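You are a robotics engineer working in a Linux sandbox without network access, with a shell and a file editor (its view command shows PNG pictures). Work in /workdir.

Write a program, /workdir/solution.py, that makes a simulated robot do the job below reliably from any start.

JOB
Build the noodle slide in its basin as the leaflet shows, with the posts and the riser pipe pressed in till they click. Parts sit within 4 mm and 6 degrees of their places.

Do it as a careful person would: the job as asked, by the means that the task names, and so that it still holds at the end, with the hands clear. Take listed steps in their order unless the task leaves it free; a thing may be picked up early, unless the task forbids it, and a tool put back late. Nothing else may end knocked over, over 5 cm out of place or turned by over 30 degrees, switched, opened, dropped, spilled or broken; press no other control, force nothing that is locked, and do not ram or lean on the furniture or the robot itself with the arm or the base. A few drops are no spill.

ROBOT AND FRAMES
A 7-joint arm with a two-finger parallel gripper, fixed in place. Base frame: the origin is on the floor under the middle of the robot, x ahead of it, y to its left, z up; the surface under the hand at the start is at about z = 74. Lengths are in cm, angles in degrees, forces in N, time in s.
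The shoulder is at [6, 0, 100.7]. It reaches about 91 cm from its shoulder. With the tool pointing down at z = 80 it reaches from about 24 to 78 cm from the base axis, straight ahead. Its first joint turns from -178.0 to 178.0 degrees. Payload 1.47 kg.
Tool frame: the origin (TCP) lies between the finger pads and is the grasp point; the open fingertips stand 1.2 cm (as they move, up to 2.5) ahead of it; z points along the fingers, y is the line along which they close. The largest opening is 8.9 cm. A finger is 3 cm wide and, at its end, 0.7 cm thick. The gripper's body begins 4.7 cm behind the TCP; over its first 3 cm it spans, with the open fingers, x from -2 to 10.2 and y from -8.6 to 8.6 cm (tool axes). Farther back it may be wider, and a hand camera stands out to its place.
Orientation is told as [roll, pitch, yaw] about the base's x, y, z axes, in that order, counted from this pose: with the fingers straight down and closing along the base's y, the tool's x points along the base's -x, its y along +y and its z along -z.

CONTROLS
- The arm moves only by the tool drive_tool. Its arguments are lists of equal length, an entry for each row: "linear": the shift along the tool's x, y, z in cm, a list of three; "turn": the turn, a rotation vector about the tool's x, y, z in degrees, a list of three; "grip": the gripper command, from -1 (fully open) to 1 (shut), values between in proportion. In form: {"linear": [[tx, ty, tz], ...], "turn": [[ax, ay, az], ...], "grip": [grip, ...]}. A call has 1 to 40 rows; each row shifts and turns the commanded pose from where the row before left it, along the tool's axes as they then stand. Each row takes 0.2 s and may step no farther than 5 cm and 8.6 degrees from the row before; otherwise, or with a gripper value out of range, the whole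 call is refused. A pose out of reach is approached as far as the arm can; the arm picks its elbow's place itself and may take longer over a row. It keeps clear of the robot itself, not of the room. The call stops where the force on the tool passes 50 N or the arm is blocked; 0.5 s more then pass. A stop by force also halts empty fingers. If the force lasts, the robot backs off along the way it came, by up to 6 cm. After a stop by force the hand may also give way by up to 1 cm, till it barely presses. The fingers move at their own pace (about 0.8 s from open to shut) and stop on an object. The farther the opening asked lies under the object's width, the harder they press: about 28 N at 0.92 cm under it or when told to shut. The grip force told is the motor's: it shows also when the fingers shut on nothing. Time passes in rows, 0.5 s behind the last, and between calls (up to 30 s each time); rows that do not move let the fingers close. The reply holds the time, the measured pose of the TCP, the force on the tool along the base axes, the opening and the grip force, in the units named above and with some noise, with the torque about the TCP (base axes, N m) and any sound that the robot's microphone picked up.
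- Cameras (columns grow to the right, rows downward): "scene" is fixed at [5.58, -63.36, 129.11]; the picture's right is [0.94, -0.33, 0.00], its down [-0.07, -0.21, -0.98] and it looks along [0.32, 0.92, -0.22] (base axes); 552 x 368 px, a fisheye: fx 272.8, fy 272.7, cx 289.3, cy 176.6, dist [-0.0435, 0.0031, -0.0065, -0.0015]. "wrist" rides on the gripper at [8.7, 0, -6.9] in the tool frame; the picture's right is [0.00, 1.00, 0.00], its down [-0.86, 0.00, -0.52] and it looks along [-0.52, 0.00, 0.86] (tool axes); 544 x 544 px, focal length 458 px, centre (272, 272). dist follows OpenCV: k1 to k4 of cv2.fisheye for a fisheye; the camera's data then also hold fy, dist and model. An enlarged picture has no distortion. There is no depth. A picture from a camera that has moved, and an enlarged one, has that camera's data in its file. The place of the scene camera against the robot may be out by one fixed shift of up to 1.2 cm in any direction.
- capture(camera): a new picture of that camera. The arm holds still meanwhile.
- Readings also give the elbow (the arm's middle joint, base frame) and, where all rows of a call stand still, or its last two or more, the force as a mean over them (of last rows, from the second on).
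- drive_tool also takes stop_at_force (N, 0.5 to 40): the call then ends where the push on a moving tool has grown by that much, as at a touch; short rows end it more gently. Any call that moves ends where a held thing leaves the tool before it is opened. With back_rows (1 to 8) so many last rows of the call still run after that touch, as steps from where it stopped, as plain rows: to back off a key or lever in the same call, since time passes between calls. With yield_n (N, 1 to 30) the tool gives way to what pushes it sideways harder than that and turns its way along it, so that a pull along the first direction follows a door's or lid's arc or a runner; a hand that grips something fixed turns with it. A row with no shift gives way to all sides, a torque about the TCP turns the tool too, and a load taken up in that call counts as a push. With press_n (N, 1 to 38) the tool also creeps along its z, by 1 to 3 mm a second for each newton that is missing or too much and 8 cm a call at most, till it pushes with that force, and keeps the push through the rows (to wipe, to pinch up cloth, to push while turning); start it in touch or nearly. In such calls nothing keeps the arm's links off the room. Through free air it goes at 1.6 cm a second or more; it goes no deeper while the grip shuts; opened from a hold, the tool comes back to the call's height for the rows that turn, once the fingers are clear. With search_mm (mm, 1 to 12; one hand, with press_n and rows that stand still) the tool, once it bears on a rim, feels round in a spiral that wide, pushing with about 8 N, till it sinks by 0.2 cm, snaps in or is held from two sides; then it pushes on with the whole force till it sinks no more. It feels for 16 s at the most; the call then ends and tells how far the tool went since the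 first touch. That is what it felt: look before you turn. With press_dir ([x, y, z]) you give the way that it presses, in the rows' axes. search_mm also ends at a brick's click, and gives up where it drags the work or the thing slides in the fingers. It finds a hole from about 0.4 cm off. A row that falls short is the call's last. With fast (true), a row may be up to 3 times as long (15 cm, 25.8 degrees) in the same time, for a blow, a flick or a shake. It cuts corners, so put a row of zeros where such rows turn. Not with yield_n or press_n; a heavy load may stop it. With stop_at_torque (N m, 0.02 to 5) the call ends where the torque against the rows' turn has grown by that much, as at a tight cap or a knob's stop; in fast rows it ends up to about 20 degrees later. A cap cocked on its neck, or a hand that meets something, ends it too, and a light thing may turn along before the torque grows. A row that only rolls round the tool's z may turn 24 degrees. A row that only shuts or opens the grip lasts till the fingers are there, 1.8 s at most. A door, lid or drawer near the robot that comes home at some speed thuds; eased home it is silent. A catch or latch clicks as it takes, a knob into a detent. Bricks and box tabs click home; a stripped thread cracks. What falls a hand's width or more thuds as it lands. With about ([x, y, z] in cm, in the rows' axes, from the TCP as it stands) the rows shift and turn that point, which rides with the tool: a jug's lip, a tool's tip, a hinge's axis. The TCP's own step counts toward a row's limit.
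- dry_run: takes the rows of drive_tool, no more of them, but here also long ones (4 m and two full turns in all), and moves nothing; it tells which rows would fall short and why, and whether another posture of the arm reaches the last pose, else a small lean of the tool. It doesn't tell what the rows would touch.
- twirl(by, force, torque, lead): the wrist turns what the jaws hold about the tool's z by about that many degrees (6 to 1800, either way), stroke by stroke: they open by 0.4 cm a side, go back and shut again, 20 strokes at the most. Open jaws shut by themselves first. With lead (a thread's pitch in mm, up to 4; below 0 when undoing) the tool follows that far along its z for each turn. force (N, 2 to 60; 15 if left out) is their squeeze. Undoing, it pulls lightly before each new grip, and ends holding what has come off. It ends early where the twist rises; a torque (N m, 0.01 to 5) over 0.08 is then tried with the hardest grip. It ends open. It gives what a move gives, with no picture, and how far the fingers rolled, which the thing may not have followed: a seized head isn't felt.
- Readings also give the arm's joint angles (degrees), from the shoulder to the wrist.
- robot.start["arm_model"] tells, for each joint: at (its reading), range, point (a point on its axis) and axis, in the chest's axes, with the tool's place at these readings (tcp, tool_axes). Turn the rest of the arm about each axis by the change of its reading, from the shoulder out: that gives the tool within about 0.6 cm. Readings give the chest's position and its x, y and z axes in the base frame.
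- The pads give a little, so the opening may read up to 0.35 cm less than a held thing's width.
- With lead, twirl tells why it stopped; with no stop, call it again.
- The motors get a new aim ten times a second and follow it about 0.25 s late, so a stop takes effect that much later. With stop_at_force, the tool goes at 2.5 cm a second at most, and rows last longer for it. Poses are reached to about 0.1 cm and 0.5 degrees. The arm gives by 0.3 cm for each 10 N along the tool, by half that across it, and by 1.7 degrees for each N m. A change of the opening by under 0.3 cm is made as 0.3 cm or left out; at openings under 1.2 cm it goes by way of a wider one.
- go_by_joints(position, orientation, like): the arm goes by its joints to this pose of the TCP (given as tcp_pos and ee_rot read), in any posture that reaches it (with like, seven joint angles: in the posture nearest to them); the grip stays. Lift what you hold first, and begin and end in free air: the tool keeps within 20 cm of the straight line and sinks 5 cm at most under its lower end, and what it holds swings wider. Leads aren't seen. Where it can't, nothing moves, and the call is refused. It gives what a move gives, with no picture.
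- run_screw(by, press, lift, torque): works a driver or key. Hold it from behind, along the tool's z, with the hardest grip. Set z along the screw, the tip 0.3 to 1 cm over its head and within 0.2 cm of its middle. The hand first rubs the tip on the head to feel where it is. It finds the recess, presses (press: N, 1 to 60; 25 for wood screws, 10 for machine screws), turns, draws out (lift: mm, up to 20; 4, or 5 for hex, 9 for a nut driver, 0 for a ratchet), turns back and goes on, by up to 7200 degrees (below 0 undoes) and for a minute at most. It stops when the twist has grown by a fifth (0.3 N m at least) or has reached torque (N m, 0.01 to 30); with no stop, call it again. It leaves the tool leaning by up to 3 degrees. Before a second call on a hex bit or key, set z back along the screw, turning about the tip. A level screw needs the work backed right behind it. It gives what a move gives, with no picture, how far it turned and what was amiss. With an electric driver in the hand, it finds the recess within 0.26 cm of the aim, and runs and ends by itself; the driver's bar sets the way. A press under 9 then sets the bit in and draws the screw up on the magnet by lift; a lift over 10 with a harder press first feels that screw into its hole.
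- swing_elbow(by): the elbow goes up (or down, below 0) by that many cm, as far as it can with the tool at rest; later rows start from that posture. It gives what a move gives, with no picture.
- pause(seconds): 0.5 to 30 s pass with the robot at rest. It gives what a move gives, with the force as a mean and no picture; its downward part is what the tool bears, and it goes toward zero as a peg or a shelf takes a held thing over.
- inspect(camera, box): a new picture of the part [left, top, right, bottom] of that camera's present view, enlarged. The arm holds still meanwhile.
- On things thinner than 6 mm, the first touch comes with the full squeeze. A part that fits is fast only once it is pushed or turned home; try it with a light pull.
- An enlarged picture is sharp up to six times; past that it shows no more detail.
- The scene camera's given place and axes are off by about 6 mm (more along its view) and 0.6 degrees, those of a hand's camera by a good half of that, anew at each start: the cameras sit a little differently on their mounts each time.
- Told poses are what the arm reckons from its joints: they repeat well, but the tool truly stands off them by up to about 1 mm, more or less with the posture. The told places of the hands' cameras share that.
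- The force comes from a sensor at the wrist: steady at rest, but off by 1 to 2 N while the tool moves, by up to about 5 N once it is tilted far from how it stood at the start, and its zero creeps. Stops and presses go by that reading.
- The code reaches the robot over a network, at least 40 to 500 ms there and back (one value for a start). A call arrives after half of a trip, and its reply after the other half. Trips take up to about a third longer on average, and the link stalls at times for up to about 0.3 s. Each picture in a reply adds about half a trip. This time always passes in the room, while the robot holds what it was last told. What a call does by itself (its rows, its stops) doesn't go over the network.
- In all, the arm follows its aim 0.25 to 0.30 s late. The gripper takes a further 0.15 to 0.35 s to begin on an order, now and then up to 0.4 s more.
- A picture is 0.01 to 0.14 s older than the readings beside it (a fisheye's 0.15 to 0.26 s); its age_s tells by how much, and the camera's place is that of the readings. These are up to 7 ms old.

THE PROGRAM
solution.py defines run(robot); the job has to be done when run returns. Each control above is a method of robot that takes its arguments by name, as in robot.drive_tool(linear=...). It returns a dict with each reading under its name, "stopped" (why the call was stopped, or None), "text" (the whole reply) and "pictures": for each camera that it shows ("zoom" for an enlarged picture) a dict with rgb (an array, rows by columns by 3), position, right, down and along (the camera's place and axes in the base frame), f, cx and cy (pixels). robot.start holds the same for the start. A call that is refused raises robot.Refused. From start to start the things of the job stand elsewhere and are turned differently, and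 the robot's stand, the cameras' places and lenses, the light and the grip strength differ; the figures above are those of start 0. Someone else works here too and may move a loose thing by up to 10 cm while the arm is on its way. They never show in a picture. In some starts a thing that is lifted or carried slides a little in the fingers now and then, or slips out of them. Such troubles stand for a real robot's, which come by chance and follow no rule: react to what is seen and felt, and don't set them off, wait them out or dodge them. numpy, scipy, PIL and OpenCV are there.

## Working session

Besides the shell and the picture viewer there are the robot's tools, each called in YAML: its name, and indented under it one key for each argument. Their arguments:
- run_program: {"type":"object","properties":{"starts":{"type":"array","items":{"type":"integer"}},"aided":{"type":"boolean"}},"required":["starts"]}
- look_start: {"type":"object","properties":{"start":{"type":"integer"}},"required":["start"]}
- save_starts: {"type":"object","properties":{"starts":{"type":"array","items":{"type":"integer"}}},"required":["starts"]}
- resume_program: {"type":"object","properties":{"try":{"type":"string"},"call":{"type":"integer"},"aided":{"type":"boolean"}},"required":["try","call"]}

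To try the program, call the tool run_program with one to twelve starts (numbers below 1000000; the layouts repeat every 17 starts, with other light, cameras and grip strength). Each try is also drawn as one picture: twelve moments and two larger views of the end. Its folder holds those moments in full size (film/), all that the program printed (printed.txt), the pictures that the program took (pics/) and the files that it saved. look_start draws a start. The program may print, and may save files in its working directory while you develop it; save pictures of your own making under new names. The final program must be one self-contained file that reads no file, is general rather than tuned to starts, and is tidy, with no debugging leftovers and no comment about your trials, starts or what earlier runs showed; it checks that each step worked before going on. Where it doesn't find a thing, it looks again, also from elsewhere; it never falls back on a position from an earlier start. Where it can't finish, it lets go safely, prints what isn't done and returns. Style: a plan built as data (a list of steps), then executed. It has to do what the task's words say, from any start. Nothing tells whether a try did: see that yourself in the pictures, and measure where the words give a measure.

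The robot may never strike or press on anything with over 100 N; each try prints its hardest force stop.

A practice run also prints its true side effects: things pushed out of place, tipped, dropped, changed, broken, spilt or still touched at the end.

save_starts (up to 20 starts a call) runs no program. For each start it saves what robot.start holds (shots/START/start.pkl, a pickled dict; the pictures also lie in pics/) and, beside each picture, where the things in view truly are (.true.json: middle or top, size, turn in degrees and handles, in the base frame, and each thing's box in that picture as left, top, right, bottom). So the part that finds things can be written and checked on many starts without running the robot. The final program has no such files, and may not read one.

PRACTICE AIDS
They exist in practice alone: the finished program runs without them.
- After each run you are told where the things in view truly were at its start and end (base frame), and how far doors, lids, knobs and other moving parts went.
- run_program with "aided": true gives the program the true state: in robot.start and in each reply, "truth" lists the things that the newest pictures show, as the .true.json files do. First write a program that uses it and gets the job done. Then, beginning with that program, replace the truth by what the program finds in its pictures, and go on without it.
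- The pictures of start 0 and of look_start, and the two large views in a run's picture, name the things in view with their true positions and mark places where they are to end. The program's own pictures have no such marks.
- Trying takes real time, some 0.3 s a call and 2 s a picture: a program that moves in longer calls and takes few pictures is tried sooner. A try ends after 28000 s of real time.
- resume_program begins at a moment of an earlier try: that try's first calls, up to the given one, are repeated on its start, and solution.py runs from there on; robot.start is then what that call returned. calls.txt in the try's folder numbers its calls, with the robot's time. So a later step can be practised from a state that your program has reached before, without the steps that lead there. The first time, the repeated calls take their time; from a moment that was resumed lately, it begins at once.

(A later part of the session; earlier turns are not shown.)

```bash
cd /workdir && cat src/h_builder.py src/i_plan.py src/j_run.py dev/z_dev.py dev/lib.py dev/mm.py dev/t_plan.py; ls runs runs/* | head -80
```

```text
# ---------------------------------------------------------------- doing the steps

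SURVEY = [(38, -28, 18), (64, -28, 30), (66, 0, 36), (66, 28, 36), (62, 54, 32), (38, 54, 20), (38, 26, 15), (38, 0, 15)]


class Builder:
    """Finds, takes, fits and checks the parts."""

    def __init__(self, robot):
        self.hand, self.arm, self.world = Hand(robot), Arm(robot.start), World()
        first = View(robot.start["pictures"]["wrist"], self.hand.pose, self.hand.opening, self.world.optics)
        self.planner = Planner(self.arm, self.world, inv(self.hand.pose) @ first.told)
        self.wrist = Thing("hand", self.hand.pose)
        self.held, self.lost = None, []

    @property
    def basin(self):
        return self.world.one("basin")

    def look(self):
        self.wrist.local = self.hand.pose
        return self.hand.picture(self.world.optics)

    def travel(self, goal, all_the_way=False):
        """Brings the hand to a place straight over the goal, or on to the goal itself."""
        points = hand_points(round(self.hand.opening, 1))
        if self.held:
            points = np.r_[points, apply(self.held.local, self.held.shape.cloud)]
        route = self.planner.route(self.hand.pose, goal, points, self.planner.terrain(self.held))
        if route is None:
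            raise Trouble("no clear way")
        kept = [route[0]]
        for here, ahead in zip(route[1:], route[2:]):
            distance, degrees = apart(kept[-1], ahead)
            if distance > 4.4 or degrees > 8:
                kept.append(here)
        kept += [route[-1], goal if all_the_way else route[-1]]
        if not self.hand.follow(kept):
            raise Trouble("stopped on the way: " + self.hand.reading["stopped"])
        if apart(self.hand.pose, kept[-1])[0] > 1:
            raise Trouble("fell short")
        off = self.hand.joints - self.arm.inverse(self.hand.pose)[0]
        abs(off).max() > 35 and log("joints off", off.round(), self.hand.joints)

    def look_at(self, target, distance, near=None, **options):
        viewpoint = self.planner.viewpoint(target, distance, self.hand.pose if near is None else near, **options)
        if viewpoint is None:
            raise Trouble("no place to look from")
        self.travel(viewpoint, True)
        return self.look()

    def unfold(self):
        """Leaves the start's posture for the one that the planner works with."""
        here = self.hand.pose
        self.hand.follow([shift(z=max(0, TABLE + 34 - here[2, 3])) @ here])
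        ahead = heading(here[:3, 3] - self.arm.shoulder)
        for reach, height in ((42, 36), (46, 40), (38, 42)):
            goal = pose(self.arm.shoulder * [1, 1, 0]) @ about(Z, ahead) @ shift(reach, 0, TABLE + height) @ DOWN
            if self.hand.repose(goal, self.arm.inverse(goal)[0]):
                return
        raise Trouble("the arm does not unfold")

    def survey(self):
        views = []
        for x, y, lean in SURVEY:
            near = about(Z, heading(np.array([x, y]) - self.arm.shoulder[:2]) / 2) @ DOWN
            views.append(self.look_at(np.array([x, y, TABLE]), 52, near, leans=(lean,)))
        return views

    def find_everything(self):
        world = self.world
        self.unfold()
        views = self.survey()
        world.balance_white(views)
        world.find(views, ["basin"])
        middle = self.basin.middle
        ahead = heading(middle - self.arm.shoulder)
        views.append(self.look_at(middle + (28, 0, 8), 52, about(Z, ahead) @ DOWN, leans=(50, 60)))
        world.find(views, ["leaflet"])
        close = [self.look_at(middle, 38, about(Z, ahead + turn) @ DOWN, leans=(lean,))
                 for turn, lean in ((-100, 9), (0, -4), (100, 9))]
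        world.balance_white(close)
        world.calibrate(views[-2:-1] + close)
        world.measure_table(views)
        world.find(views + close, world.missing())
        log("missing", world.missing(), world.optics.mount)
        self.views = views + close

    def update(self, view, things):
        """Moves these things to where the view shows them, and forgets those that are gone."""
        for thing in filter(view.may_show, things):
            others = self.world.others(thing)
            moved = fit(thing, [view], others, (0.5, 0.5, 0, 0, 0, 4), (0.5,))
            proof = evidence(moved, [view], others)
            proof.seen and log("update", thing.kind, (moved.middle - thing.middle), proof, truth=moved)
            if proof.seen > 0.4 and proof.score > BELIEVABLE:
                thing.local = moved.pose if thing.on is None else inv(thing.on.pose) @ moved.pose
            elif proof.seen > 0.5 and proof.score < 0.25:
                self.world.things.remove(thing)
                self.lost.append(thing.middle)

    def search(self):
        """Looks for the missing things, first near where they were last seen."""
        self.hand.open_to(8.8)
        while self.lost and self.world.missing():
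            spot = self.lost.pop()
            views = [self.look_at(spot * [1, 1, 0] + TABLE * Z, 42, leans=(lean,)) for lean in (30, 10)]
            self.world.find(views, self.world.missing())
            dev_picture(self, views[0])
        if self.world.missing():
            self.world.find(self.survey(), self.world.missing())
        log("searched", self.world.missing())

    def take(self, part, way):
        hand, grip = self.hand, way.stance.tool
        in_hand = inv(grip) @ part.pose
        hand.open_to(way.stance.opening)
        self.travel(grip)
        tips = apply(grip, hand_points(way.stance.opening)[:100])[:, 2].min()
        rise = apply(part.pose, part.shape.cloud)[:, 2].max() + 1.5 - tips
        if not hand.follow([shift(z=rise) @ grip], 1, stop_at_force=5):
            raise Trouble("touched something on the way down")
        view, was = self.look(), part.middle
        self.update(view, [part])
        dev_picture(self, view)
        if part not in self.world.things or norm(part.middle - was) > 0.6:
            raise Trouble(f"the {part.kind} has been moved")
        grip = part.pose @ inv(in_hand) if part.kind not in ROUND or part.tilt > 10 else pose(part.middle - was) @ grip
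        if not hand.follow([shift(z=rise) @ grip, grip], 0.4, stop_at_force=4):
            raise Trouble("touched something on the way down")
        hand.settle(grip)
        hand.open_to(0)
        log("gripped", part.kind, way.grip.width, hand.opening, hand.reading["text"])
        if abs(hand.opening - way.grip.width) > 0.5:
            raise Trouble("missed the " + part.kind)
        part.local, part.on = inv(hand.pose) @ grip @ inv(way.grip.tool), self.wrist
        self.held = part
        hand.follow([shift(z=3.5) @ hand.pose], 0.8)

    def sight_held(self, view):
        part = self.held
        frame = self.hand.pose @ shift(z=fingertip(self.hand.opening) - 1)
        others = self.world.others(part)
        moved = fit(part, [view], others, (0.25, 0.08, 0.3, 0.5, 3, 1), (0.4,), frame)
        log("held", untwist(inv(frame) @ moved.pose @ inv(part.pose) @ frame).round(2), evidence(moved, [view], others), truth=moved)
        part.local = inv(self.hand.pose) @ moved.pose

    def sight_basin(self, view):
        others = self.world.others(self.basin)
        moved = fit(self.basin, [view], others, (0.5, 0.5, 0, 0, 0, 2), (0.4,))
        log("basin", untwist(inv(self.basin.pose) @ moved.pose).round(2), evidence(moved, [view], others), truth=moved)
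        self.basin.local = moved.local

    def aligned(self, place, like):
        """The tool's pose that brings the held part to the place; a round part turns as little as it can."""
        part = self.held
        if part.kind in ROUND:
            turn = (like @ part.local)[:3, :3]
            upright = Rotation.align_vectors([place[:3, 2]], [turn[:, 2]])[0].as_matrix()
            place = pose(place[:3, 3], upright @ turn)
        return place @ inv(part.local)

    def put(self, way, step):
        hand, part = self.hand, self.held
        stance = self.planner.stances(part, way.place, [way.grip])[0]
        depth = step.depth if step else 0
        self.travel(stance.tool)
        tool = stance.tool
        for last in (False, True):
            view = self.look()
            if step:
                self.sight_basin(view)
            self.sight_held(view)
            dev_picture(self, view)
            tool = self.aligned(self.basin.pose @ step.place if step else way.place, tool)
            if not hand.follow([shift(z=hand.pose[2, 3] - tool[2, 3]) @ tool, shift(z=depth + 0.8) @ tool], 0.5, stop_at_force=5):
                raise Trouble("touched something on the way down")
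        hand.settle(shift(z=depth + 0.8) @ tool)
        hand.follow([shift(z=-0.6) @ tool], 0.13, stop_at_force=4)
        log("lowered", (hand.pose - tool)[:3, 3].round(2), hand.reading["text"])
        if step and (step.clicks or hand.pose[2, 3] - tool[2, 3] > 0.3):
            hand.press(30 if step.clicks else 10, search_mm=4)
            log("pressed", (hand.pose - tool)[:3, 3].round(2), hand.reading["text"])
        self.wrist.local = hand.pose
        part.local, part.on = (step.place, self.basin) if step else (way.place, None)
        self.held = None
        hand.open_to(stance.opening)
        log("released", hand.reading["text"])
        hand.follow([shift(z=4) @ hand.pose], 1)
        view = self.look_at(part.middle, 26)
        moved = fit(part, [view], self.world.others(part), (0.5, 0.5, 0.5, 4, 4, 4), (0.5,))
        log("placed", untwist(inv(part.pose) @ moved.pose).round(2), evidence(moved, [view], self.world.others(part)), truth=part)
        dev_picture(self, view)

    def do(self, step):
        for _ in range(6):
            try:
                if self.world.missing():
                    self.search()
                loose = [part for part in self.world.all(step.kind) if part.on is not self.basin]
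                goal = self.basin.pose @ step.place
                part, way = min(((part, self.planner.transfer(part, goal)) for part in loose), key=lambda pair: pair[1].cost)
                self.hand.open_to(8.8)
                view = self.look_at(part.middle, 25, way.stance.tool)
                self.update(view, [thing for thing in self.world.things if thing.on is not self.basin and thing.kind not in FIXTURES])
                dev_picture(self, view)
                if self.world.missing():
                    continue
                way = self.planner.transfer(part, goal)
                log("STEP", step.kind, round(way.cost, 1), way.grip.width, round(angle(-way.stance.tool[:3, 2], Z)), way.place is goal)
                self.take(part, way)
                self.put(way, step if way.place is goal else None)
                if way.place is goal:
                    return
            except Trouble as trouble:
                log("TROUBLE", trouble, self.hand.reading["text"])
                if self.held:
                    raise
                self.hand.open_to(way.stance.opening)
                self.hand.follow([shift(z=6) @ self.hand.pose], 1)
        raise Trouble("gave up")

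# ---------------------------------------------------------------- the plan

@dataclass
class Step:
    """One part to fit: its number in the leaflet, its pose in the basin's axes, and how deep it sinks into its seat."""
    number: int
    kind: str
    place: np.ndarray
    depth: float
    clicks: bool = False


def chute_place(posts, yaw):
    middle = np.mean(POST_SOCKETS[posts], 0)
    return shift(*middle, FLOOR + SHAPES[posts + " post"].high[2] - CHUTE_SEAT) @ about(Z, yaw)


CHUTE_SEAT, RISER_SEAT, SPOUT_SEAT = 1.4, 1.8, 1.8
RISER_FOOT = FLOOR + SHAPES["pump"].high[2] - RISER_SEAT

PLAN = [
    Step(2, "strainer", shift(*STRAINER_RING, FLOOR), 0.6),
    Step(2, "screen", shift(*PUMP_RING, FLOOR), 0.9),
    Step(3, "pump", shift(*PUMP_RING, FLOOR), 3.6),
    *[Step(4, "dish", shift(*at, 3.6), 0.6) for at in DISH_HOLDERS],
    *[Step(5, "short post", shift(*at, FLOOR), 2.4, clicks=True) for at in POST_SOCKETS["short"]],
    *[Step(6, "medium post", shift(*at, FLOOR), 2.4, clicks=True) for at in POST_SOCKETS["medium"]],
    Step(7, "riser", shift(*PUMP_RING, RISER_FOOT), RISER_SEAT, clicks=True),
    *[Step(7, "tall post", shift(*at, FLOOR), 2.4, clicks=True) for at in POST_SOCKETS["tall"]],
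    Step(8, "long chute", chute_place("short", 180), CHUTE_SEAT),
    Step(9, "short chute", chute_place("medium", -90), CHUTE_SEAT),
    Step(10, "long chute", chute_place("tall", 0), CHUTE_SEAT),
    Step(11, "spout", shift(*PUMP_RING, RISER_FOOT + SHAPES["riser"].high[2] - SPOUT_SEAT), SPOUT_SEAT),
]


def run(robot):
    builder = Builder(robot)
    builder.find_everything()
    for step in PLAN:
        builder.do(step)

# ---- development only
import pickle, traceback, time
DEBUG = False
NAMES={'noodle basin':'basin','noodle strainer':'strainer','pump screen':'screen','water pump':'pump','relish dish':'dish','pump spout':'spout','riser pipe':'riser'}
DEV = dict(n=0, calls=0, b=None, t0=time.time())
def _s(x):
    if isinstance(x, Evidence): return f'[s{x.seen:.1f} c{x.colour:.2f} e{x.edges:.2f} k{x.contour:.2f}]'
    if isinstance(x, (float, np.floating)): return f'{x:.2f}'
    if isinstance(x, np.ndarray): return '('+' '.join(f'{v+0:g}' for v in x.round(2).ravel())+')'
    if isinstance(x, str) and 'tcp_pos' in x:
        return ' | '.join(l for l in x.split('\n') if not l.startswith(('tcp_pos','ee_rot','joint','elbow','chest','t:','gripper_force','ft_torque'))).replace('the force on the tool changed by as much as was asked; the commanded pose now lies on the row\'s line, as far along as the tool got','touch').replace('gripper_width','w').replace('ft_force','F')
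    return str(x)
def log(*a, truth=None):
    b = DEV['b']; s = ' '.join(map(_s, a))
    if truth is not None and DEV.get('truth'):
        c = [o for o in DEV['truth'] if NAMES.get(o['name'], o['name']) == truth.kind]
        if c:
            o = min(c, key=lambda o: norm(o['centre'] - truth.middle))
            s += f" TRUE-EST {_s(o['centre'] - truth.middle)} tilt {o['tilt']}" + (f" dyaw {wrap(o['yaw'] - heading(truth.pose[:3, 0])):.1f}" if truth.kind not in ROUND else '')
    open('log.txt', 'a').write(f"#{DEV['calls']} {b.hand.reading['t']:.0f}s {s}\n")
def dev_picture(b, v):
    im = v.rgb.copy(); things = b.world.things
    for t in things:
        if v.may_show(t):
            _, u, _, _, c = v.outline(t, v.triangles([o for o in things if o is not t]))
            for a, cc in zip(u.round().astype(int), c): im[a[1], a[0]] = (255, 0, 255) if cc else (0, 255, 255)
    cv2.imwrite(f"v{DEV['calls']:04d}.png", im[..., ::-1])
def dev_state(b):
    w = b.world; index = {id(t): i for i, t in enumerate(w.things)}
    return dict(things=[(t.kind, t.local.copy(), 'hand' if t.on is b.wrist else index.get(id(t.on))) for t in w.things], table=w.table, mount=w.optics.mount, white=w.optics.white, wrist=b.wrist.local)
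class _Counting:
    def __init__(s, r): s.r = r; s.start = r.start; s.Refused = r.Refused
    def __getattr__(s, k):
        def f(**kw):
            DEV['calls'] += 1; r = getattr(s.r, k)(**kw)
            DEV['truth'] = r.get('truth') or DEV.get('truth')
            if k == 'capture' and DEV['b']:
                pickle.dump(dict(pic=r['pictures']['wrist'], hand=DEV['b'].hand.pose, width=DEV['b'].hand.opening, keys=list(r), truth=r.get('truth'), state=dev_state(DEV['b'])), open(f"p{DEV['calls']:04d}.pkl", 'wb'))
            return r
        return f
_init = Builder.__init__
def _init2(self, robot): _init(self, robot); DEV['b'] = self
Builder.__init__ = _init2
_run = run
def run(robot):
    try: _run(_Counting(robot))
    except Exception:
        log(traceback.format_exc()); print(traceback.format_exc()[-120:])
    log('END', round(time.time() - DEV['t0']), 'cpu', round(time.process_time()))
import sys,pickle,glob,time
for f in 'a_base b_arm c_shapes d_vision e_world f_planner i_plan'.split(): exec(compile(open(f'/workdir/src/{f}.py').read(),f,'exec'))
DEBUG=0
NAMES={'noodle basin':'basin','noodle strainer':'strainer','pump screen':'screen','water pump':'pump','relish dish':'dish','pump spout':'spout','riser pipe':'riser'}
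def loadp(run,n,W=None):
    d=pickle.load(open(f'/workdir/runs/{run}/p{int(n):04d}.pkl','rb')); s=d['state']
    if W is None:
        W=World(); W.optics=Optics(s['mount'],s['white']); W.table=s['table']; W.wrist=Thing('hand',d['hand'])
        W.things=[Thing(k,l) for k,l,_ in s['things']]
        for t,(_,_,on) in zip(W.things,s['things']): t.on=W.wrist if on=='hand' else None if on is None else W.things[on]
    return W,View(d['pic'],d['hand'],d['width'],W.optics),d['truth'] or []
def pics(run): return sorted(int(f[-8:-4]) for f in glob.glob(f'/workdir/runs/{run}/p0*.pkl')+glob.glob(f'/workdir/runs/{run}/p1*.pkl'))
def true_of(t,T):
    c=[o for o in T if NAMES.get(o['name'],o['name'])==t.kind]
    return min(c,key=lambda o:norm(o['centre']-t.middle)) if c else None
def draw(V,things,out='/workdir/pics/a.png',cols=3,sz=544,col=False):
    ims=[]
    pal=np.array([(90,55,30),(0,200,0),(200,255,120),(60,100,255),(255,0,0),(255,200,0),(0,120,120),(255,255,255),(0,0,0)],'u1')
    for v in V:
        im=pal[v.colours] if col else v.rgb.copy()
        for t in things:
            if v.may_show(t):
                _,u,_,_,c=v.outline(t,v.triangles([o for o in things if o is not t]))
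                for a,cc in zip(u.round().astype(int),c): im[a[1]:a[1]+2,a[0]:a[0]+2]=(255,0,255) if cc else (0,255,255)
        ims.append(cv2.resize(im,(sz,sz),interpolation=cv2.INTER_AREA))
    while len(ims)>cols and len(ims)%cols: ims.append(ims[0]*0)
    cv2.imwrite(out,np.vstack([np.hstack(ims[i:i+cols]) for i in range(0,len(ims),cols)])[...,::-1])
import sys,cv2,numpy as np,os
run=sys.argv[1]; ims=[]
for n in sys.argv[2:]:
    f=f'/workdir/runs/{run}/v{int(n):04d}.png'
    if not os.path.exists(f):
        import pickle; im=pickle.load(open(f'/workdir/runs/{run}/p{int(n):04d}.pkl','rb'))['pic']['rgb'][...,::-1].copy()
    else: im=cv2.imread(f)
    cv2.putText(im,n,(5,20),0,0.7,(255,255,255),2); ims.append(im)
c=3 if len(ims)!=4 else 2
while len(ims)>c and len(ims)%c: ims.append(ims[0]*0)
cv2.imwrite('/workdir/pics/a.png',np.vstack([np.hstack(ims[i:i+c]) for i in range(0,len(ims),c)]))
import sys,time,pickle
for f in 'a_base b_arm c_shapes d_vision e_world f_planner i_plan'.split(): exec(compile(open(f'/workdir/src/{f}.py').read(),f,'exec'))
arm=Arm(pickle.load(open('/workdir/shots/0/start.pkl','rb')))
CAM=pose([8.68,0,-6.93],np.array([[0,1,0],[-0.8558,0,-0.5173],[-0.5173,0,0.8558]]).T)
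def lean(T): return angle(-T[:3,2],Z)
for i in sys.argv[1:]:
    W=World(); th,W.table=pickle.load(open(f'/workdir/dev/world{i}.pkl','rb')); W.things=[Thing(k,p) for k,p in th]; P=Planner(arm,W,CAM); b=W.one('basin')
    out=[]
    for s in PLAN:
        t0=time.time(); goal=b.pose@s.place
        for k in range(3):
            parts=[p for p in W.all(s.kind) if p.on is not b]
            if not parts: break
            part,way=min(((p,P.transfer(p,goal)) for p in parts),key=lambda x:x[1].cost)
            if not np.isfinite(way.cost): out.append(f'{s.kind} FAIL {part.middle.round()}'); part.local=goal; break
            st=P.stances(part,way.place,[way.grip])[0]
            pts=np.r_[hand_points(way.grip.width),apply(inv(way.grip.tool),part.shape.cloud)]
            r=P.route(way.stance.tool,st.tool,pts,P.terrain(part))
            v=P.viewpoint(part.middle,24,way.stance.tool)
            out.append(f'{s.kind} {way.cost:.1f} w{way.grip.width} g{way.grip.cost:.1f} take {way.stance.cost:.1f}/{lean(way.stance.tool):.0f} put {st.cost:.1f}/{lean(st.tool):.0f}'+(' NOROUTE' if r is None else '')+(' NOVIEW' if v is None else '')+(' STAGE' if way.place is not goal else '')+f' {time.time()-t0:.0f}s')
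            part.local=way.place
            if way.place is goal: break
        if parts: part.local,part.on=s.place,b
    print(i,*(out if len(sys.argv)==2 else [o for o in out if any(c in o for c in('FAIL','NO','STAGE')) or float(o.split(' w')[0].split()[-1])>9]),sep='\n  ')
runs:
002_start1
003_start3
004_start2
005_start2
006_start1
007_start8
009_start0
009_start10
009_start18
009_start22
009_start26
009_start28
009_start36
009_start4
009_start40
009_start54
009_start58
009_start8
010_start0
010_start1
010_start2
011_start0
011_start1
012_start0
012_start1
012_start2
013_start1

runs/002_start1:
pics

runs/003_start3:
calls.txt
film
film.png
pics
printed.txt
solution.py

runs/004_start2:
calls.txt
film
film.png
leaflet.png
pics
printed.txt
solution.py

runs/005_start2:
basin_-5_-10.png
basin_-5_0.png
basin_-5_10.png
basin_5_-10.png
basin_side.png
basin_top.png
calls.txt
film
film.png
iner_top.png
long_chute_side.png
long_chute_top.png
pics
pics.pkl
post_side.png
post_top.png
printed.txt
pump_side.png
pump_spout_side.png
pump_top.png
rack_side.png
reen_top.png
relish_dish_side.png
short_chute_side.png
solution.py

runs/006_start1:
basin0.png
basin1.png
basin10.png
```

View /workdir/start0/pics/000_scene.png

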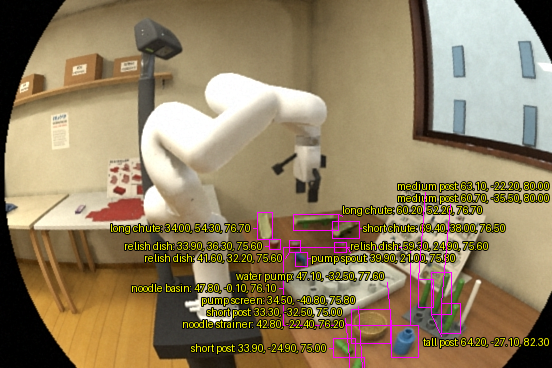

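View /workdir/runs/004_start2/leaflet.png

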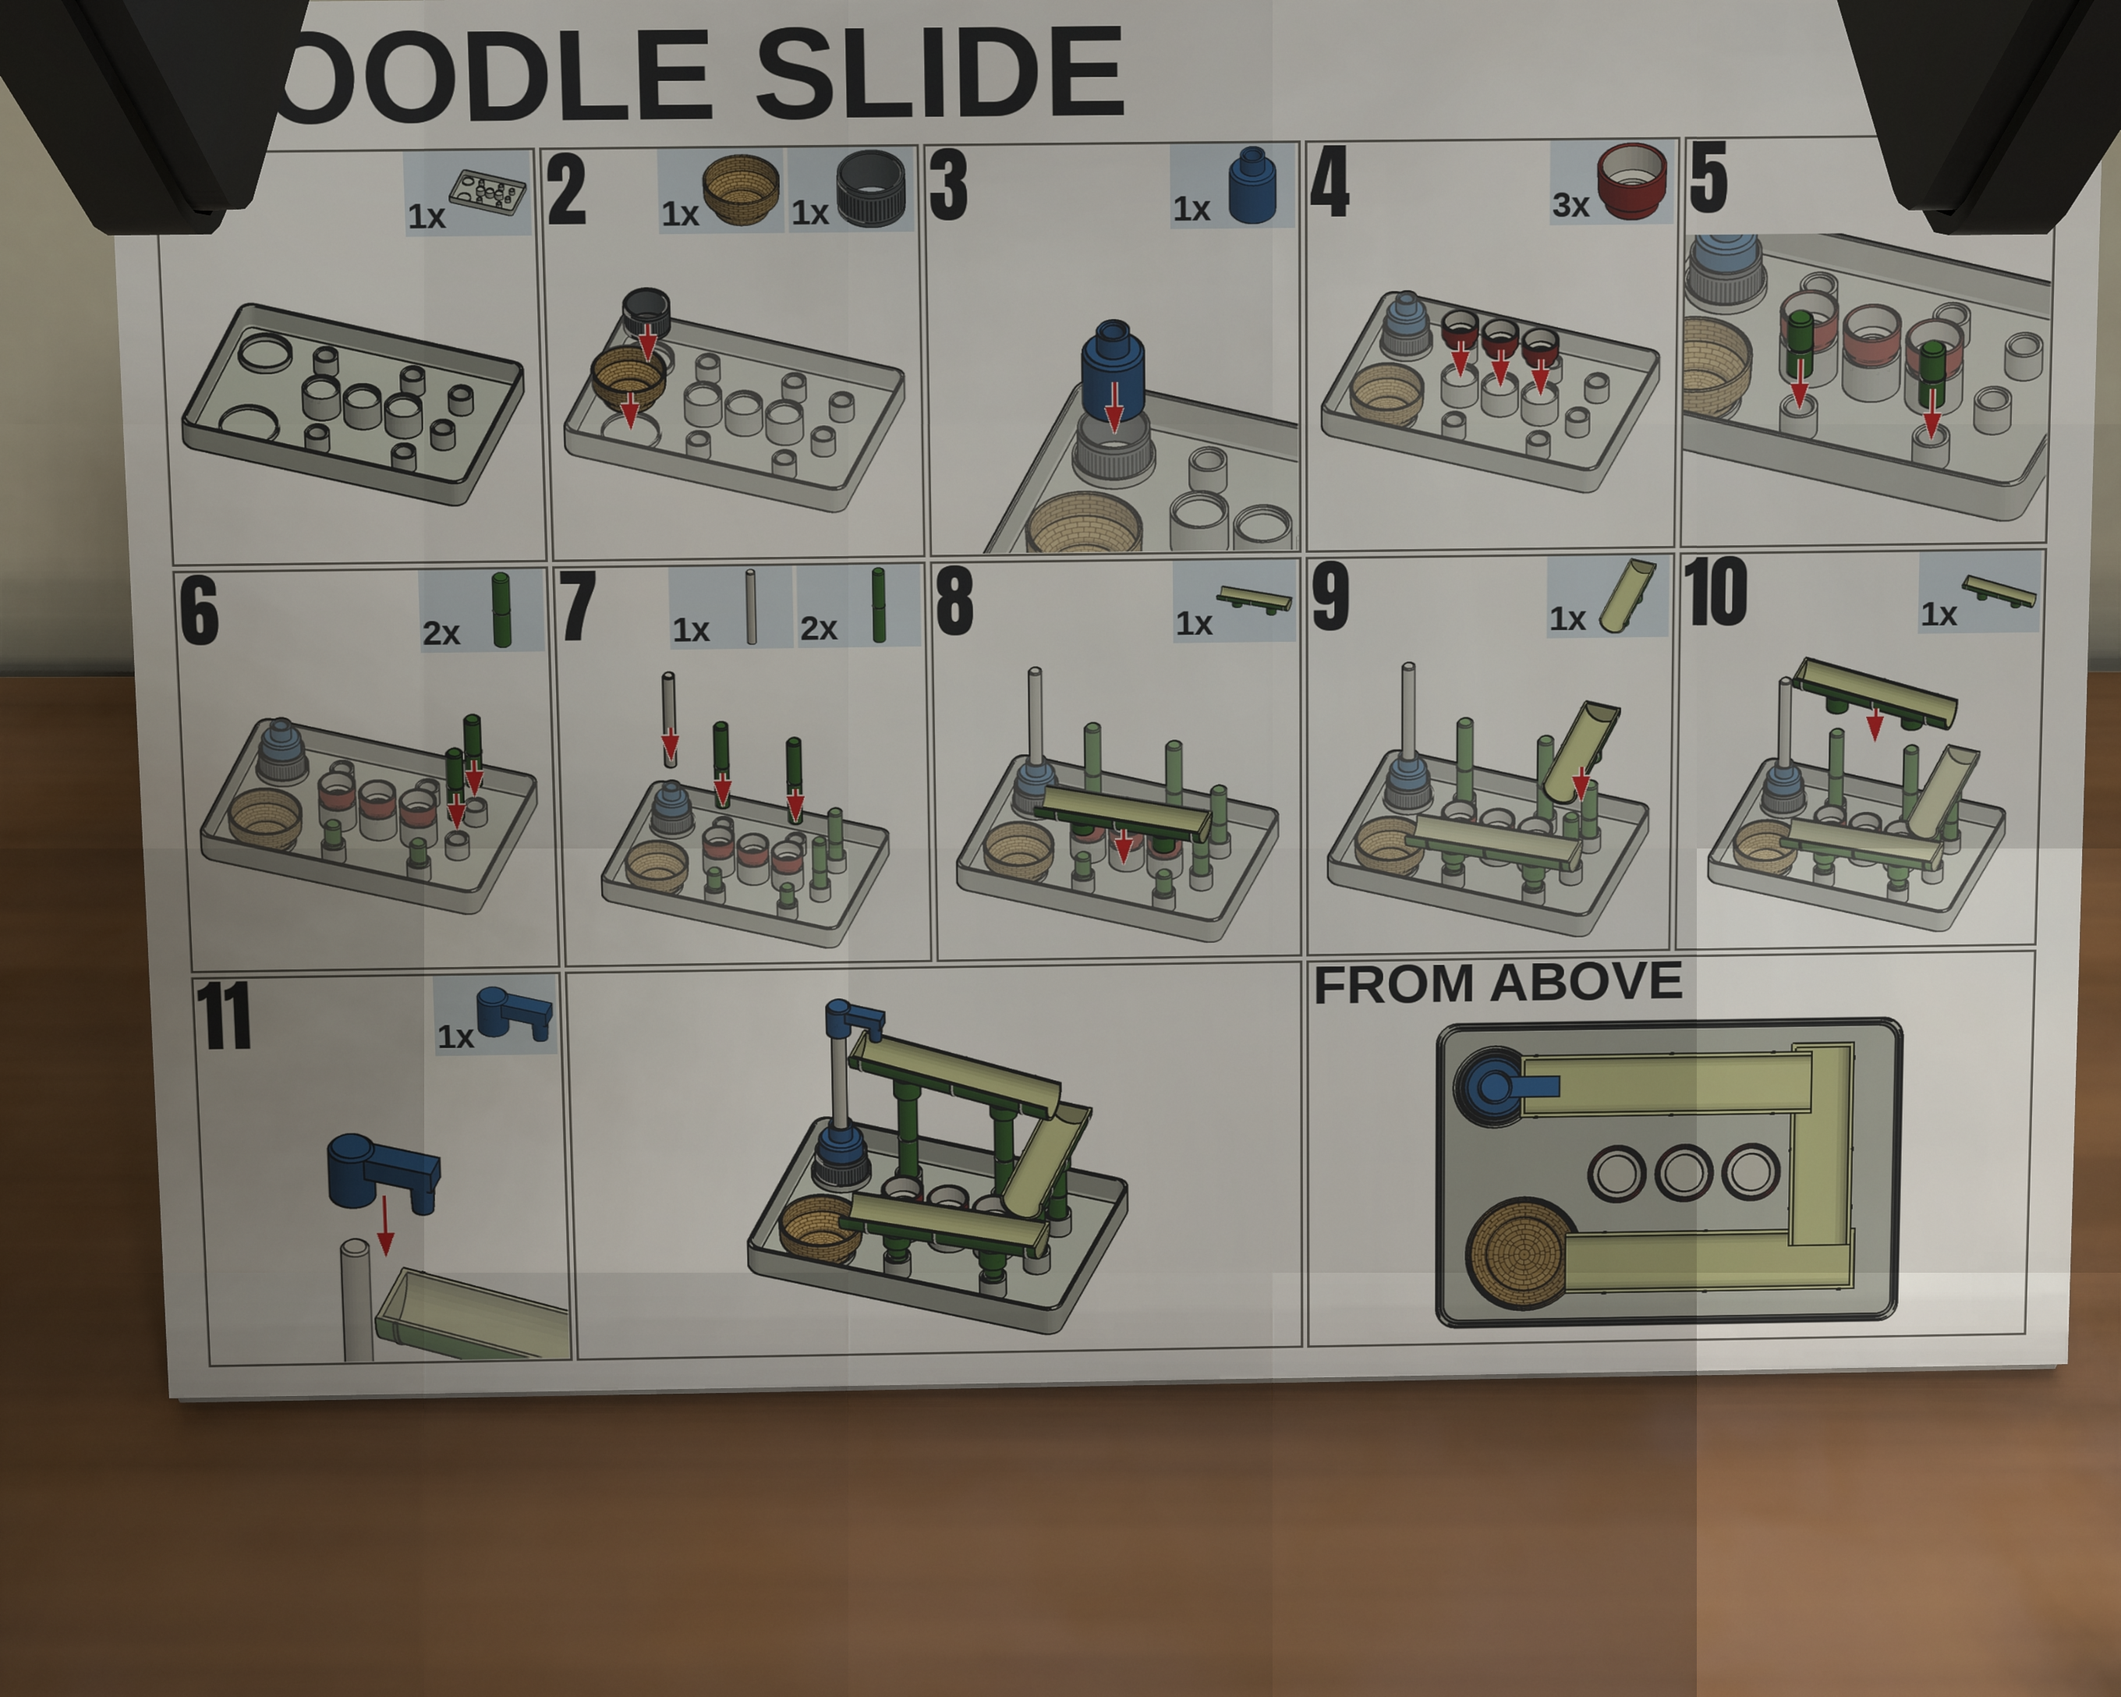

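```bash
cd /workdir && ls runs/012_start1 | head -20; grep -v update runs/012_start1/log.txt | cut -c1-230 | head -150
```

```text
calls.txt
film
film.png
log.txt
p0004.pkl
p0006.pkl
p0008.pkl
p0010.pkl
p0012.pkl
p0014.pkl
p0016.pkl
p0018.pkl
p0020.pkl
p0022.pkl
p0024.pkl
p0026.pkl
p0029.pkl
p0033.pkl
p0038.pkl
p0040.pkl
#26 54s missing [] (0.29 -0.16 0.52 -0.38 0.13 -0.26)
#29 81s STEP strainer 2.20 0.60 0 True
#35 94s gripped strainer 0.60 0.62 F: [-0.2, 1.0, 2.5] | mean force: [-0.16, 0.62, 1.37] | w: 0.62
#38 103s basin (-0.01 0.03 0 0 0 0.05) [s0.4 c0.96 e0.74 k0.93] TRUE-EST (-0.1 -0.01 0.02) tilt 0 dyaw -0.3
#38 103s held (0.03 0.14 0.31 -0.51 -3.5 -0.09) [s0.6 c0.97 e0.63 k0.85] TRUE-EST (-0.09 -0.02 0.37) tilt 3
#40 108s basin (-0.02 0.03 0 0 0 0.07) [s0.2 c1.00 e0.70 k0.00] TRUE-EST (-0.14 -0.02 0.03) tilt 0 dyaw -0.3
#40 108s held (0 -0.02 0.06 0.16 -0.67 0) [s0.6 c0.99 e0.66 k0.97] TRUE-EST (-0.11 -0.01 0.39) tilt 4
#44 115s lowered (0.07 -0.03 -0.05) F: [0.1, -0.2, 1.0] | w: 0.62 | stopped in row 15: touch
#45 116s released F: [0.1, 0.0, -0.1] | mean force: [-0.01, 0.07, -0.08] | w: 3.0
#48 120s placed (0.01 0.04 -0.03 -0.26 -1.05 -0.22) [s1.0 c0.99 e0.75 k1.00] TRUE-EST (0.03 0.01 0.1) tilt 0
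#51 130s STEP screen 3.90 0.85 0 True
#59 146s gripped screen 0.85 0.74 F: [0.1, -0.1, -0.1] | mean force: [-0.01, -0.07, -0.1] | w: 0.74
#62 153s basin (0.07 -0.04 0 0 0 -0.16) [s0.2 c0.97 e0.75 k0.98] TRUE-EST (-0.1 0.05 0.03) tilt 0 dyaw -0.2
#62 153s held (-0.01 0.08 0.06 0.27 -0.01 0.04) [s0.7 c0.97 e0.66 k0.58] TRUE-EST (-0.02 0.09 0.12) tilt 0
#64 158s basin (0.03 -0.09 0 0 0 -0.02) [s0.1 c1.00 e0.63 k0.85] TRUE-EST (-0.01 0.08 0.03) tilt 0 dyaw -0.2
#64 158s held (0.03 0.02 -0.01 0.11 -0.04 0) [s0.7 c0.98 e0.59 k0.18] TRUE-EST (-0.01 0.03 0.07) tilt 0
#68 165s lowered (-0.01 0 0.05) F: [0.1, 0.1, 0.7] | w: 0.74 | stopped in row 16: touch
#69 167s released F: [0.1, -0.3, 0.1] | mean force: [0.16, -0.15, 0.16] | w: 4.29
#72 170s placed (0.01 0.04 0.03 -0.03 0.64 0.79) [s1.0 c0.99 e0.77 k0.00] TRUE-EST (-0.07 0.05 0.1) tilt 0
#75 179s STEP pump 2.00 2.50 0 True
#83 193s gripped pump 2.50 2.46 F: [-0.5, -1.3, 9.4] | mean force: [-0.54, -0.41, 6.43] | w: 2.46
#86 200s basin (-0.07 0.1 0 0 0 0.16) [s0.4 c0.96 e0.75 k1.00] TRUE-EST (-0.11 0.01 0.03) tilt 0 dyaw -0.3
#86 200s held (0.11 0.01 0.12 0.18 0.01 -0.06) [s0.9 c0.98 e0.81 k0.79] TRUE-EST (-0.01 0.01 0.08) tilt 0
#88 203s basin (0.01 0.02 0 0 0 -0.03) [s0.3 c0.95 e0.73 k0.95] TRUE-EST (-0.13 0.02 0.03) tilt 0 dyaw -0.3
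#88 203s held (0.03 -0.02 0 -0.02 -0.04 -0.22) [s0.9 c0.98 e0.79 k0.78] TRUE-EST (-0.1 0.04 0.08) tilt 0
#92 215s lowered (0.01 0.03 -0.03) F: [0.0, -0.3, 0.1] | w: 2.46 | stopped in row 37: touch
#93 217s released F: [0.1, -0.2, -0.1] | mean force: [0.0, -0.23, 0.07] | w: 5.89
#96 220s placed (-0.07 0.07 0.03 0.05 0.17 0.37) [s1.0 c1.00 e0.76 k1.00] TRUE-EST (-0.06 -0.02 0.05) tilt 0
#99 228s STEP dish 2.30 4.50 0 True
#107 242s gripped dish 4.50 4.37 F: [0.2, -0.1, 0.0] | mean force: [0.06, 0.03, 0.03] | w: 4.37
#110 249s basin (0.01 -0.02 0 0 0 -0.08) [s0.3 c1.00 e0.82 k1.00] TRUE-EST (-0.11 0.03 0.03) tilt 0 dyaw -0.2
#110 249s held (-0.06 0 0.09 -0.02 0.07 -0.17) [s1.0 c0.81 e0.67 k0.52] TRUE-EST (-0.08 0.08 0.12) tilt 0
#112 252s basin (0.03 -0.05 0 0 0 0.04) [s0.2 c1.00 e0.77 k1.00] TRUE-EST (-0.06 0.06 0.03) tilt 0 dyaw -0.3
#112 252s held (-0.04 0.04 0 0.09 -0.2 -0.22) [s1.0 c0.80 e0.68 k0.32] TRUE-EST (0.03 0.09 0.08) tilt 0
#116 260s lowered (0.08 0.03 -0.03) F: [-0.1, 0.0, 0.0] | w: 4.37 | stopped in row 13: touch
#117 261s released F: [0.1, -0.2, -0.2] | mean force: [0.07, -0.15, -0.21] | w: 6.86
#120 265s placed (-0.03 0.17 0.07 0.07 -0.46 0.15) [s1.0 c0.80 e0.81 k0.18] TRUE-EST (0.06 0.06 0.1) tilt 0
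#123 271s STEP dish 2.90 4.50 0 True
#131 287s gripped dish 4.50 4.45 F: [-0.1, -0.4, 0.0] | mean force: [0.03, -0.3, -0.06] | w: 4.45
#134 293s basin (-0.07 0.01 0 0 0 -0.09) [s0.3 c0.96 e0.77 k1.00] TRUE-EST (-0.07 -0.02 0.03) tilt 0 dyaw -0.2
#134 293s held (-0.12 0.02 0.1 0.11 -0.22 0.05) [s1.0 c0.77 e0.70 k0.14] TRUE-EST (-0.1 0 0.13) tilt 1
#136 296s basin (0 0 0 0 0 -0.01) [s0.2 c0.97 e0.80 k0.00] TRUE-EST (-0.07 -0.02 0.03) tilt 0 dyaw -0.2
#136 296s held (-0.06 -0.04 0.04 0.04 -0.45 0.05) [s1.0 c0.76 e0.70 k0.12] TRUE-EST (-0.1 0.09 0.14) tilt 0
#140 304s lowered (-0.04 -0.1 -0.03) F: [-0.1, -0.1, 0.3] | w: 4.45 | stopped in row 13: touch
#141 305s released F: [0.0, -0.3, -0.1] | mean force: [0.03, -0.24, -0.1] | w: 6.9
#144 309s placed (-0.02 0.01 0.02 -0.49 0.47 -0.02) [s1.0 c0.78 e0.84 k0.09] TRUE-EST (-0.07 -0.02 0.1) tilt 0
#147 315s STEP dish 3.20 4.50 15 True
#151 321s TROUBLE the dish has been moved F: [-0.1, 0.0, 0.2] | w: 6.9
#155 330s joints off (-73 -22 30 3 37 -14 -59) (2.6 -88.2 29.6 153.6 8.2 92.1 49.5)
#158 333s searched []
#161 339s STEP dish 3.20 4.50 15 True
#169 353s gripped dish 4.50 4.49 F: [0.0, -0.1, 0.0] | mean force: [-0.03, 0.03, 0.02] | w: 4.49
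#172 360s basin (0.03 -0.07 0 0 0 -0.05) [s0.4 c0.99 e0.72 k0.97] TRUE-EST (0 0.01 0.03) tilt 0 dyaw -0.1
#172 360s held (-0.26 0.09 0.24 0.06 -0.8 -0.06) [s1.0 c0.88 e0.68 k0.38] TRUE-EST (0.09 -0.11 0.21) tilt 0
#174 363s basin (0.01 -0.03 0 0 0 0.16) [s0.3 c0.99 e0.71 k0.94] TRUE-EST (0.03 0.02 0.03) tilt 0 dyaw -0.3
#174 363s held (0.03 -0.02 0.01 0.1 -0.07 -0.01) [s1.0 c0.86 e0.74 k0.27] TRUE-EST (-0.01 -0.11 0.16) tilt 1
#178 370s lowered (-0.03 0.08 -0.05) F: [-0.1, -0.3, 0.0] | w: 4.49 | stopped in row 13: touch
#179 372s released F: [-0.3, -0.3, -0.1] | mean force: [-0.17, -0.31, -0.32] | w: 6.86
#182 376s placed (0.14 0.09 0.06 0.52 -0.39 -0.07) [s1.0 c0.81 e0.81 k0.17] TRUE-EST (0 -0.08 0.1) tilt 0
#185 390s STEP short post 14.40 2.00 30 False
#193 410s gripped short post 2.00 1.99 F: [-0.1, 0.6, -0.2] | mean force: [-0.05, 0.4, -0.01] | w: 1.99
#196 417s held (-0.31 0.05 0.38 0.07 -0.02 0.69) [s0.9 c0.98 e0.77 k0.47] TRUE-EST (0.02 0.15 0.1) tilt 179
#198 422s held (-0.08 -0.02 0.12 0.02 -0.68 0.09) [s1.0 c1.00 e0.76 k0.52] TRUE-EST (-0.01 0.21 0.26) tilt 180
#202 429s lowered (0.01 -0.06 -0.24) F: [-0.1, -0.9, 0.2] | w: 1.99 | stopped in row 11: touch
#203 430s released F: [0.0, -1.0, -0.4] | mean force: [0.01, -0.84, -0.21] | w: 4.37
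#206 434s placed (0.11 -0.01 -0.22 0.09 -0.29 0.12) [s1.0 c0.97 e0.89 k0.79] TRUE-EST (0 0.2 0.05) tilt 179
#209 446s STEP short post 2.00 2.00 0 True
#217 460s gripped short post 2.00 1.95 F: [0.1, -0.3, -0.3] | mean force: [0.09, -0.28, -0.32] | w: 1.95
#220 468s basin (-0.04 0.14 0 0 0 -0.13) [s0.3 c0.97 e0.69 k1.00] TRUE-EST (-0.11 -0.03 0.03) tilt 0 dyaw -0.1
#220 468s held (-0.26 0.11 0.28 0.08 0.8 -0.02) [s0.9 c0.96 e0.76 k0.80] TRUE-EST (-0.02 0.1 0.27) tilt 180
#222 472s basin (0.02 -0.01 0 0 0 -0.03) [s0.2 c0.97 e0.68 k1.00] TRUE-EST (-0.1 -0.01 0.03) tilt 0 dyaw -0.1
#222 472s held (-0.01 -0.05 -0.01 -0.1 0.26 0.05) [s1.0 c0.97 e0.77 k0.97] TRUE-EST (0.08 0.1 0.3) tilt 179
#226 479s lowered (-0.01 0.07 1.99) F: [-0.1, -0.8, -0.4] | w: 1.95 | stopped in row 12: touch
#227 485s pressed (-0.04 -0.04 -0.39) F: [-0.2, -0.3, 0.9] | mean force: [-2.62, -1.74, 7.88] | w: 1.95 | the tool went since the first touch: [-0.04, -0.09, -2.38] | stopped in row 8: it sank and bears again, or is held from two 
#228 487s released F: [0.1, -0.3, -0.4] | mean force: [0.11, -0.39, -0.36] | w: 4.37
#231 490s placed (0.01 -0.09 -0.27 1.05 0.95 -0.07) [s0.7 c0.99 e0.84 k1.00] TRUE-EST (-0.1 0.01 0.05) tilt 180
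#234 504s STEP short post 15.80 2.00 30 False
#236 514s joints off (36 -11 -44 2 -37 -8 28) (-20.8 -50.6 -44.1 172.7 -3.5 53.3 83.5)
#242 524s gripped short post 2.00 1.99 F: [-0.3, -0.9, -1.0] | mean force: [-0.44, -0.84, -0.91] | w: 1.99
#244 532s joints off (33 3 -37 1 -11 2 17) (-29.7 21.6 -36.7 150.7 3.4 -46.8 13.8)
#245 532s held (-0.03 0.06 0.22 0.04 0.17 0.51) [s0.9 c0.98 e0.76 k0.50] TRUE-EST (-0.02 0.22 0.03) tilt 180
#247 537s held (-0.08 0.01 0 -0.01 -0.01 0.01) [s0.9 c1.00 e0.73 k0.50] TRUE-EST (0.03 0.16 0.08) tilt 179
#251 544s lowered (0.06 -0.02 -0.1) F: [0.3, -0.9, 0.9] | w: 1.99 | stopped in row 11: touch
#252 546s released F: [0.3, -1.1, -0.2] | mean force: [0.23, -1.1, -0.04] | w: 4.37
#254 549s joints off (47 -1 -45 -1 9 -1 -8) (-11.1 -3.1 -44.7 153.6 43.2 -20.6 -29.9)
#255 549s placed (0.09 0.01 -0.27 0.07 -0.28 0) [s1.0 c1.00 e0.89 k0.80] TRUE-EST (0 0.1 0.05) tilt 179
#258 557s STEP short post 2.00 2.00 0 True
#265 571s gripped short post 2.00 1.95 F: [0.0, -0.6, -0.6] | mean force: [-0.01, -0.52, -0.6] | w: 1.95
#268 578s basin (0 -0.05 0 0 0 0) [s0.3 c0.99 e0.74 k1.00] TRUE-EST (-0.05 -0.01 0.03) tilt 0 dyaw -0.1
#268 578s held (-0.12 0.06 0.11 0.14 -0.59 0.03) [s1.0 c0.95 e0.74 k0.92] TRUE-EST (-0.08 0.08 0.14) tilt 180
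#270 582s basin (0.01 -0.01 0 0 0 0.07) [s0.2 c0.97 e0.67 k1.00] TRUE-EST (-0.04 0 0.03) tilt 0 dyaw -0.2
#270 582s held (-0.04 -0.05 0.1 0.04 0.21 0.07) [s1.0 c1.00 e0.73 k1.00] TRUE-EST (0.01 0.06 0.19) tilt 179
#274 589s lowered (-0.03 0.07 1.99) F: [0.0, -0.6, -0.8] | w: 1.95 | stopped in row 13: touch
#275 593s pressed (-0.08 0 -0.22) F: [-0.5, 0.0, 1.1] | mean force: [-2.27, -0.4, 9.13] | w: 1.95 | the tool went since the first touch: [-0.06, -0.05, -2.21] | stopped in row 8: it sank and bears again, or is held from two sides;
#276 594s released F: [0.0, -0.3, -0.5] | mean force: [-0.05, -0.36, -0.5] | w: 4.37
#279 598s placed (-0.06 -0.08 -0.16 0.21 0.64 -0.22) [s0.7 c1.00 e0.77 k1.00] TRUE-EST (-0.07 0.02 0.05) tilt 180
#282 611s STEP medium post 1.80 2.00 15 True
#290 628s gripped medium post 2.00 1.99 F: [0.3, -0.6, -0.2] | mean force: [0.15, -0.68, -0.34] | w: 1.99
#293 635s basin (0 -0.02 0 0 0 -0.12) [s0.4 c0.98 e0.78 k0.96] TRUE-EST (-0.02 0 0.03) tilt 0 dyaw -0.1
#293 635s held (-0.19 0.06 0.2 0.44 0.54 -0.29) [s0.9 c1.00 e0.74 k0.84] TRUE-EST (0.05 0.02 0.22) tilt 0
#295 639s basin (-0.03 0 0 0 0 -0.02) [s0.3 c0.98 e0.75 k0.98] TRUE-EST (-0.02 -0.02 0.03) tilt 0 dyaw -0.0
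#295 639s held (0.01 -0.06 0.01 -0.02 -0.07 0.12) [s1.0 c1.00 e0.76 k0.97] TRUE-EST (0.05 -0.01 0.16) tilt 1
#299 646s lowered (-0.04 -0.03 2) F: [0.0, 0.0, 0.0] | w: 1.99 | stopped in row 13: touch
#300 650s pressed (-0.06 -0.05 -0.08) F: [-1.7, 0.7, 1.0] | mean force: [-2.04, 0.48, 8.95] | w: 1.99 | the tool went since the first touch: [-0.05, -0.04, -2.07] | heard: snap | stopped in row 8: it sank and bears again, or is he
#301 651s released F: [0.1, -0.1, -0.2] | mean force: [-0.81, 0.16, 0.36] | w: 4.37
#304 654s placed (-0.01 -0.11 -0.18 0.15 0.21 0.3) [s0.9 c1.00 e0.77 k1.00] TRUE-EST (-0.03 -0.03 0.15) tilt 0
#307 662s STEP medium post 2.00 2.00 15 True
#315 676s gripped medium post 2.00 1.99 F: [0.1, -0.8, -0.4] | mean force: [0.16, -0.89, -0.51] | w: 1.99
#318 682s basin (0.04 0.03 0 0 0 0.12) [s0.4 c0.98 e0.80 k1.00] TRUE-EST (-0.04 0.02 0.03) tilt 0 dyaw -0.2
#318 682s held (-0.15 0 0.16 -0.07 -0.04 -0.1) [s1.0 c1.00 e0.74 k0.90] TRUE-EST (-0.07 0.03 0.19) tilt 1
#320 686s basin (0.02 0 0 0 0 0.01) [s0.3 c0.97 e0.74 k1.00] TRUE-EST (-0.04 0.04 0.03) tilt 0 dyaw -0.2
#320 686s held (0 0.02 -0.05 -0.06 0.07 -0.11) [s1.0 c1.00 e0.71 k0.95] TRUE-EST (-0.09 0.1 0.17) tilt 1
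#324 693s lowered (-0.01 -0.05 2.04) F: [0.4, -0.7, -0.3] | w: 1.99 | stopped in row 11: touch
#325 697s pressed (-0.08 0.01 -0.07) F: [-2.4, -2.1, 2.0] | mean force: [-1.53, -0.07, 8.01] | w: 1.99 | the tool went since the first touch: [-0.11, 0.06, -2.11] | heard: snap | stopped in row 8: it sank and bears again, or is he
#326 699s released F: [0.2, -0.9, -0.7] | mean force: [0.18, -1.04, -0.41] | w: 5.34
#329 703s placed (-0.06 -0.1 -0.12 0.06 0.17 -0.06) [s0.9 c1.00 e0.79 k0.86] TRUE-EST (-0.08 0.04 0.15) tilt 0
#332 711s STEP riser 1.20 1.60 0 True
#340 726s gripped riser 1.60 1.60 F: [0.0, -0.6, -0.6] | mean force: [0.02, -0.59, -0.44] | w: 1.6
#343 735s basin (-0.05 0.04 0 0 0 0.02) [s0.4 c0.97 e0.77 k1.00] TRUE-EST (-0.09 -0.01 0.03) tilt 0 dyaw -0.2
#343 735s held (0 0.11 -0.01 0.35 0 -0.02) [s0.9 c0.98 e0.80 k0.33]
#345 738s basin (0 0.03 0 0 0 0.02) [s0.4 c0.98 e0.78 k1.00] TRUE-EST (-0.12 -0.01 0.03) tilt 0 dyaw -0.2
#345 738s held (0.05 0 0.01 0.06 0.05 -0.02) [s0.9 c0.99 e0.80 k0.36]
#349 744s lowered (0.02 -0.06 1.61) F: [0.1, -0.5, -0.3] | w: 1.6 | stopped in row 11: touch
#350 748s pressed (0.46 0.08 0.15) F: [-0.2, -0.4, 1.2] | mean force: [-0.69, -0.93, 8.59] | w: 1.6 | the tool went since the first touch: [0.35, 0.1, -1.47] | heard: snap | stopped in row 8: it sank and bears again, or is held fr
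#351 749s released F: [0.2, -0.5, -0.3] | mean force: [0.07, -0.52, 0.5] | w: 3.98
#354 753s placed (0.03 -0.07 0.11 -0.08 0.18 -0.15) [s0.9 c0.97 e0.86 k0.57]
#357 766s STEP tall post 1.70 2.00 15 True
#365 781s gripped tall post 2.00 1.99 F: [-0.1, -0.3, -0.3] | mean force: [-0.05, -0.23, -0.29] | w: 1.99
#368 788s basin (-0.01 -0.04 0 0 0 -0.04) [s0.2 c1.00 e0.74 k0.97] TRUE-EST (-0.08 -0.02 0.03) tilt 0 dyaw -0.2
#368 788s held (-0.16 0.1 0.25 0.35 0.5 -0.39) [s1.0 c0.94 e0.78 k0.91] TRUE-EST (7.9 -37.76 -8.64) tilt 0
#370 792s basin (0.03 -0.03 0 0 0 0.12) [s0.2 c1.00 e0.72 k0.92] TRUE-EST (-0.05 0.02 0.03) tilt 0 dyaw -0.3
#370 792s held (-0.04 0.02 -0.05 -0.02 0.15 -0.02) [s1.0 c0.95 e0.77 k0.91] TRUE-EST (7.64 -37.55 -3.17) tilt 0
#374 801s lowered (0.01 -0.08 0.1) F: [-0.6, 0.4, 0.2] | w: 1.99 | stopped in row 27: touch
#375 819s pressed (-0.06 -0.01 -0.02) F: [-0.6, 1.0, 6.5] | mean force: [-1.1, 0.52, 7.39] | w: 1.95 | the tool went since the first touch: [-0.1, 0.07, -0.09]
#376 820s released F: [-0.1, 0.0, -0.3] | mean force: [0.02, -0.04, -0.18] | w: 4.37
#379 824s placed (0 0.02 -0.03 0.28 0.12 0.3) [s0.9 c1.00 e0.80 k1.00] TRUE-EST (7.68 -37.62 0.1) tilt 0
#382 834s STEP tall post 1.00 2.00 0 True
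#390 849s gripped tall post 2.00 1.99 F: [0.2, -0.7, -0.3] | mean force: [0.25, -0.53, -0.3] | w: 1.99
#393 855s basin (-0.02 -0.04 0 0 0 -0.21) [s0.4 c1.00 e0.78 k1.00] TRUE-EST (-0.01 -0.01 0.03) tilt 0 dyaw -0.1
#393 855s held (-0.35 0.1 0.28 0.21 0.34 0.07) [s1.0 c0.97 e0.75 k0.85] TRUE-EST (-0.01 0.12 0.26) tilt 0
#395 859s basin (0.01 0.02 0 0 0 -0.01) [s0.3 c1.00 e0.73 k1.00] TRUE-EST (-0.04 0.01 0.03) tilt 0 dyaw -0.1
#395 859s held (-0.05 -0.02 -0.01 0.03 0.09 0.06) [s1.0 c0.97 e0.78 k0.99] TRUE-EST (0.04 0.08 0.29) tilt 1
#397 867s lowered (-0.04 -0.1 -0.03) F: [-0.1, -0.4, 0.3] | w: 1.99 | stopped in row 28: touch
#398 885s pressed (-0.19 -0.24 -0.14) F: [0.4, 0.2, 6.9] | mean force: [-0.29, -0.72, 7.11] | w: 1.99 | the tool went since the first touch: [-0.18, -0.13, -0.09]
#399 886s released F: [0.2, -0.4, -0.4] | mean force: [0.2, -0.41, -0.29] | w: 4.37
#402 890s placed (0.16 -0.16 -0.19 0.05 0.32 -0.58) [s0.9 c1.00 e0.83 k0.94] TRUE-EST (-0.05 0 0.2) tilt 0
#405 898s STEP long chute 1.30 4.80 0 True
#409 905s TROUBLE the long chute has been moved F: [-0.1, -0.5, -0.3] | w: 7.25
#414 914s STEP long chute 1.30 4.80 0 True
#422 928s gripped long chute 4.80 4.76 F: [0.0, -0.6, -0.3] | mean force: [0.16, -0.48, -0.18] | w: 4.76
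```

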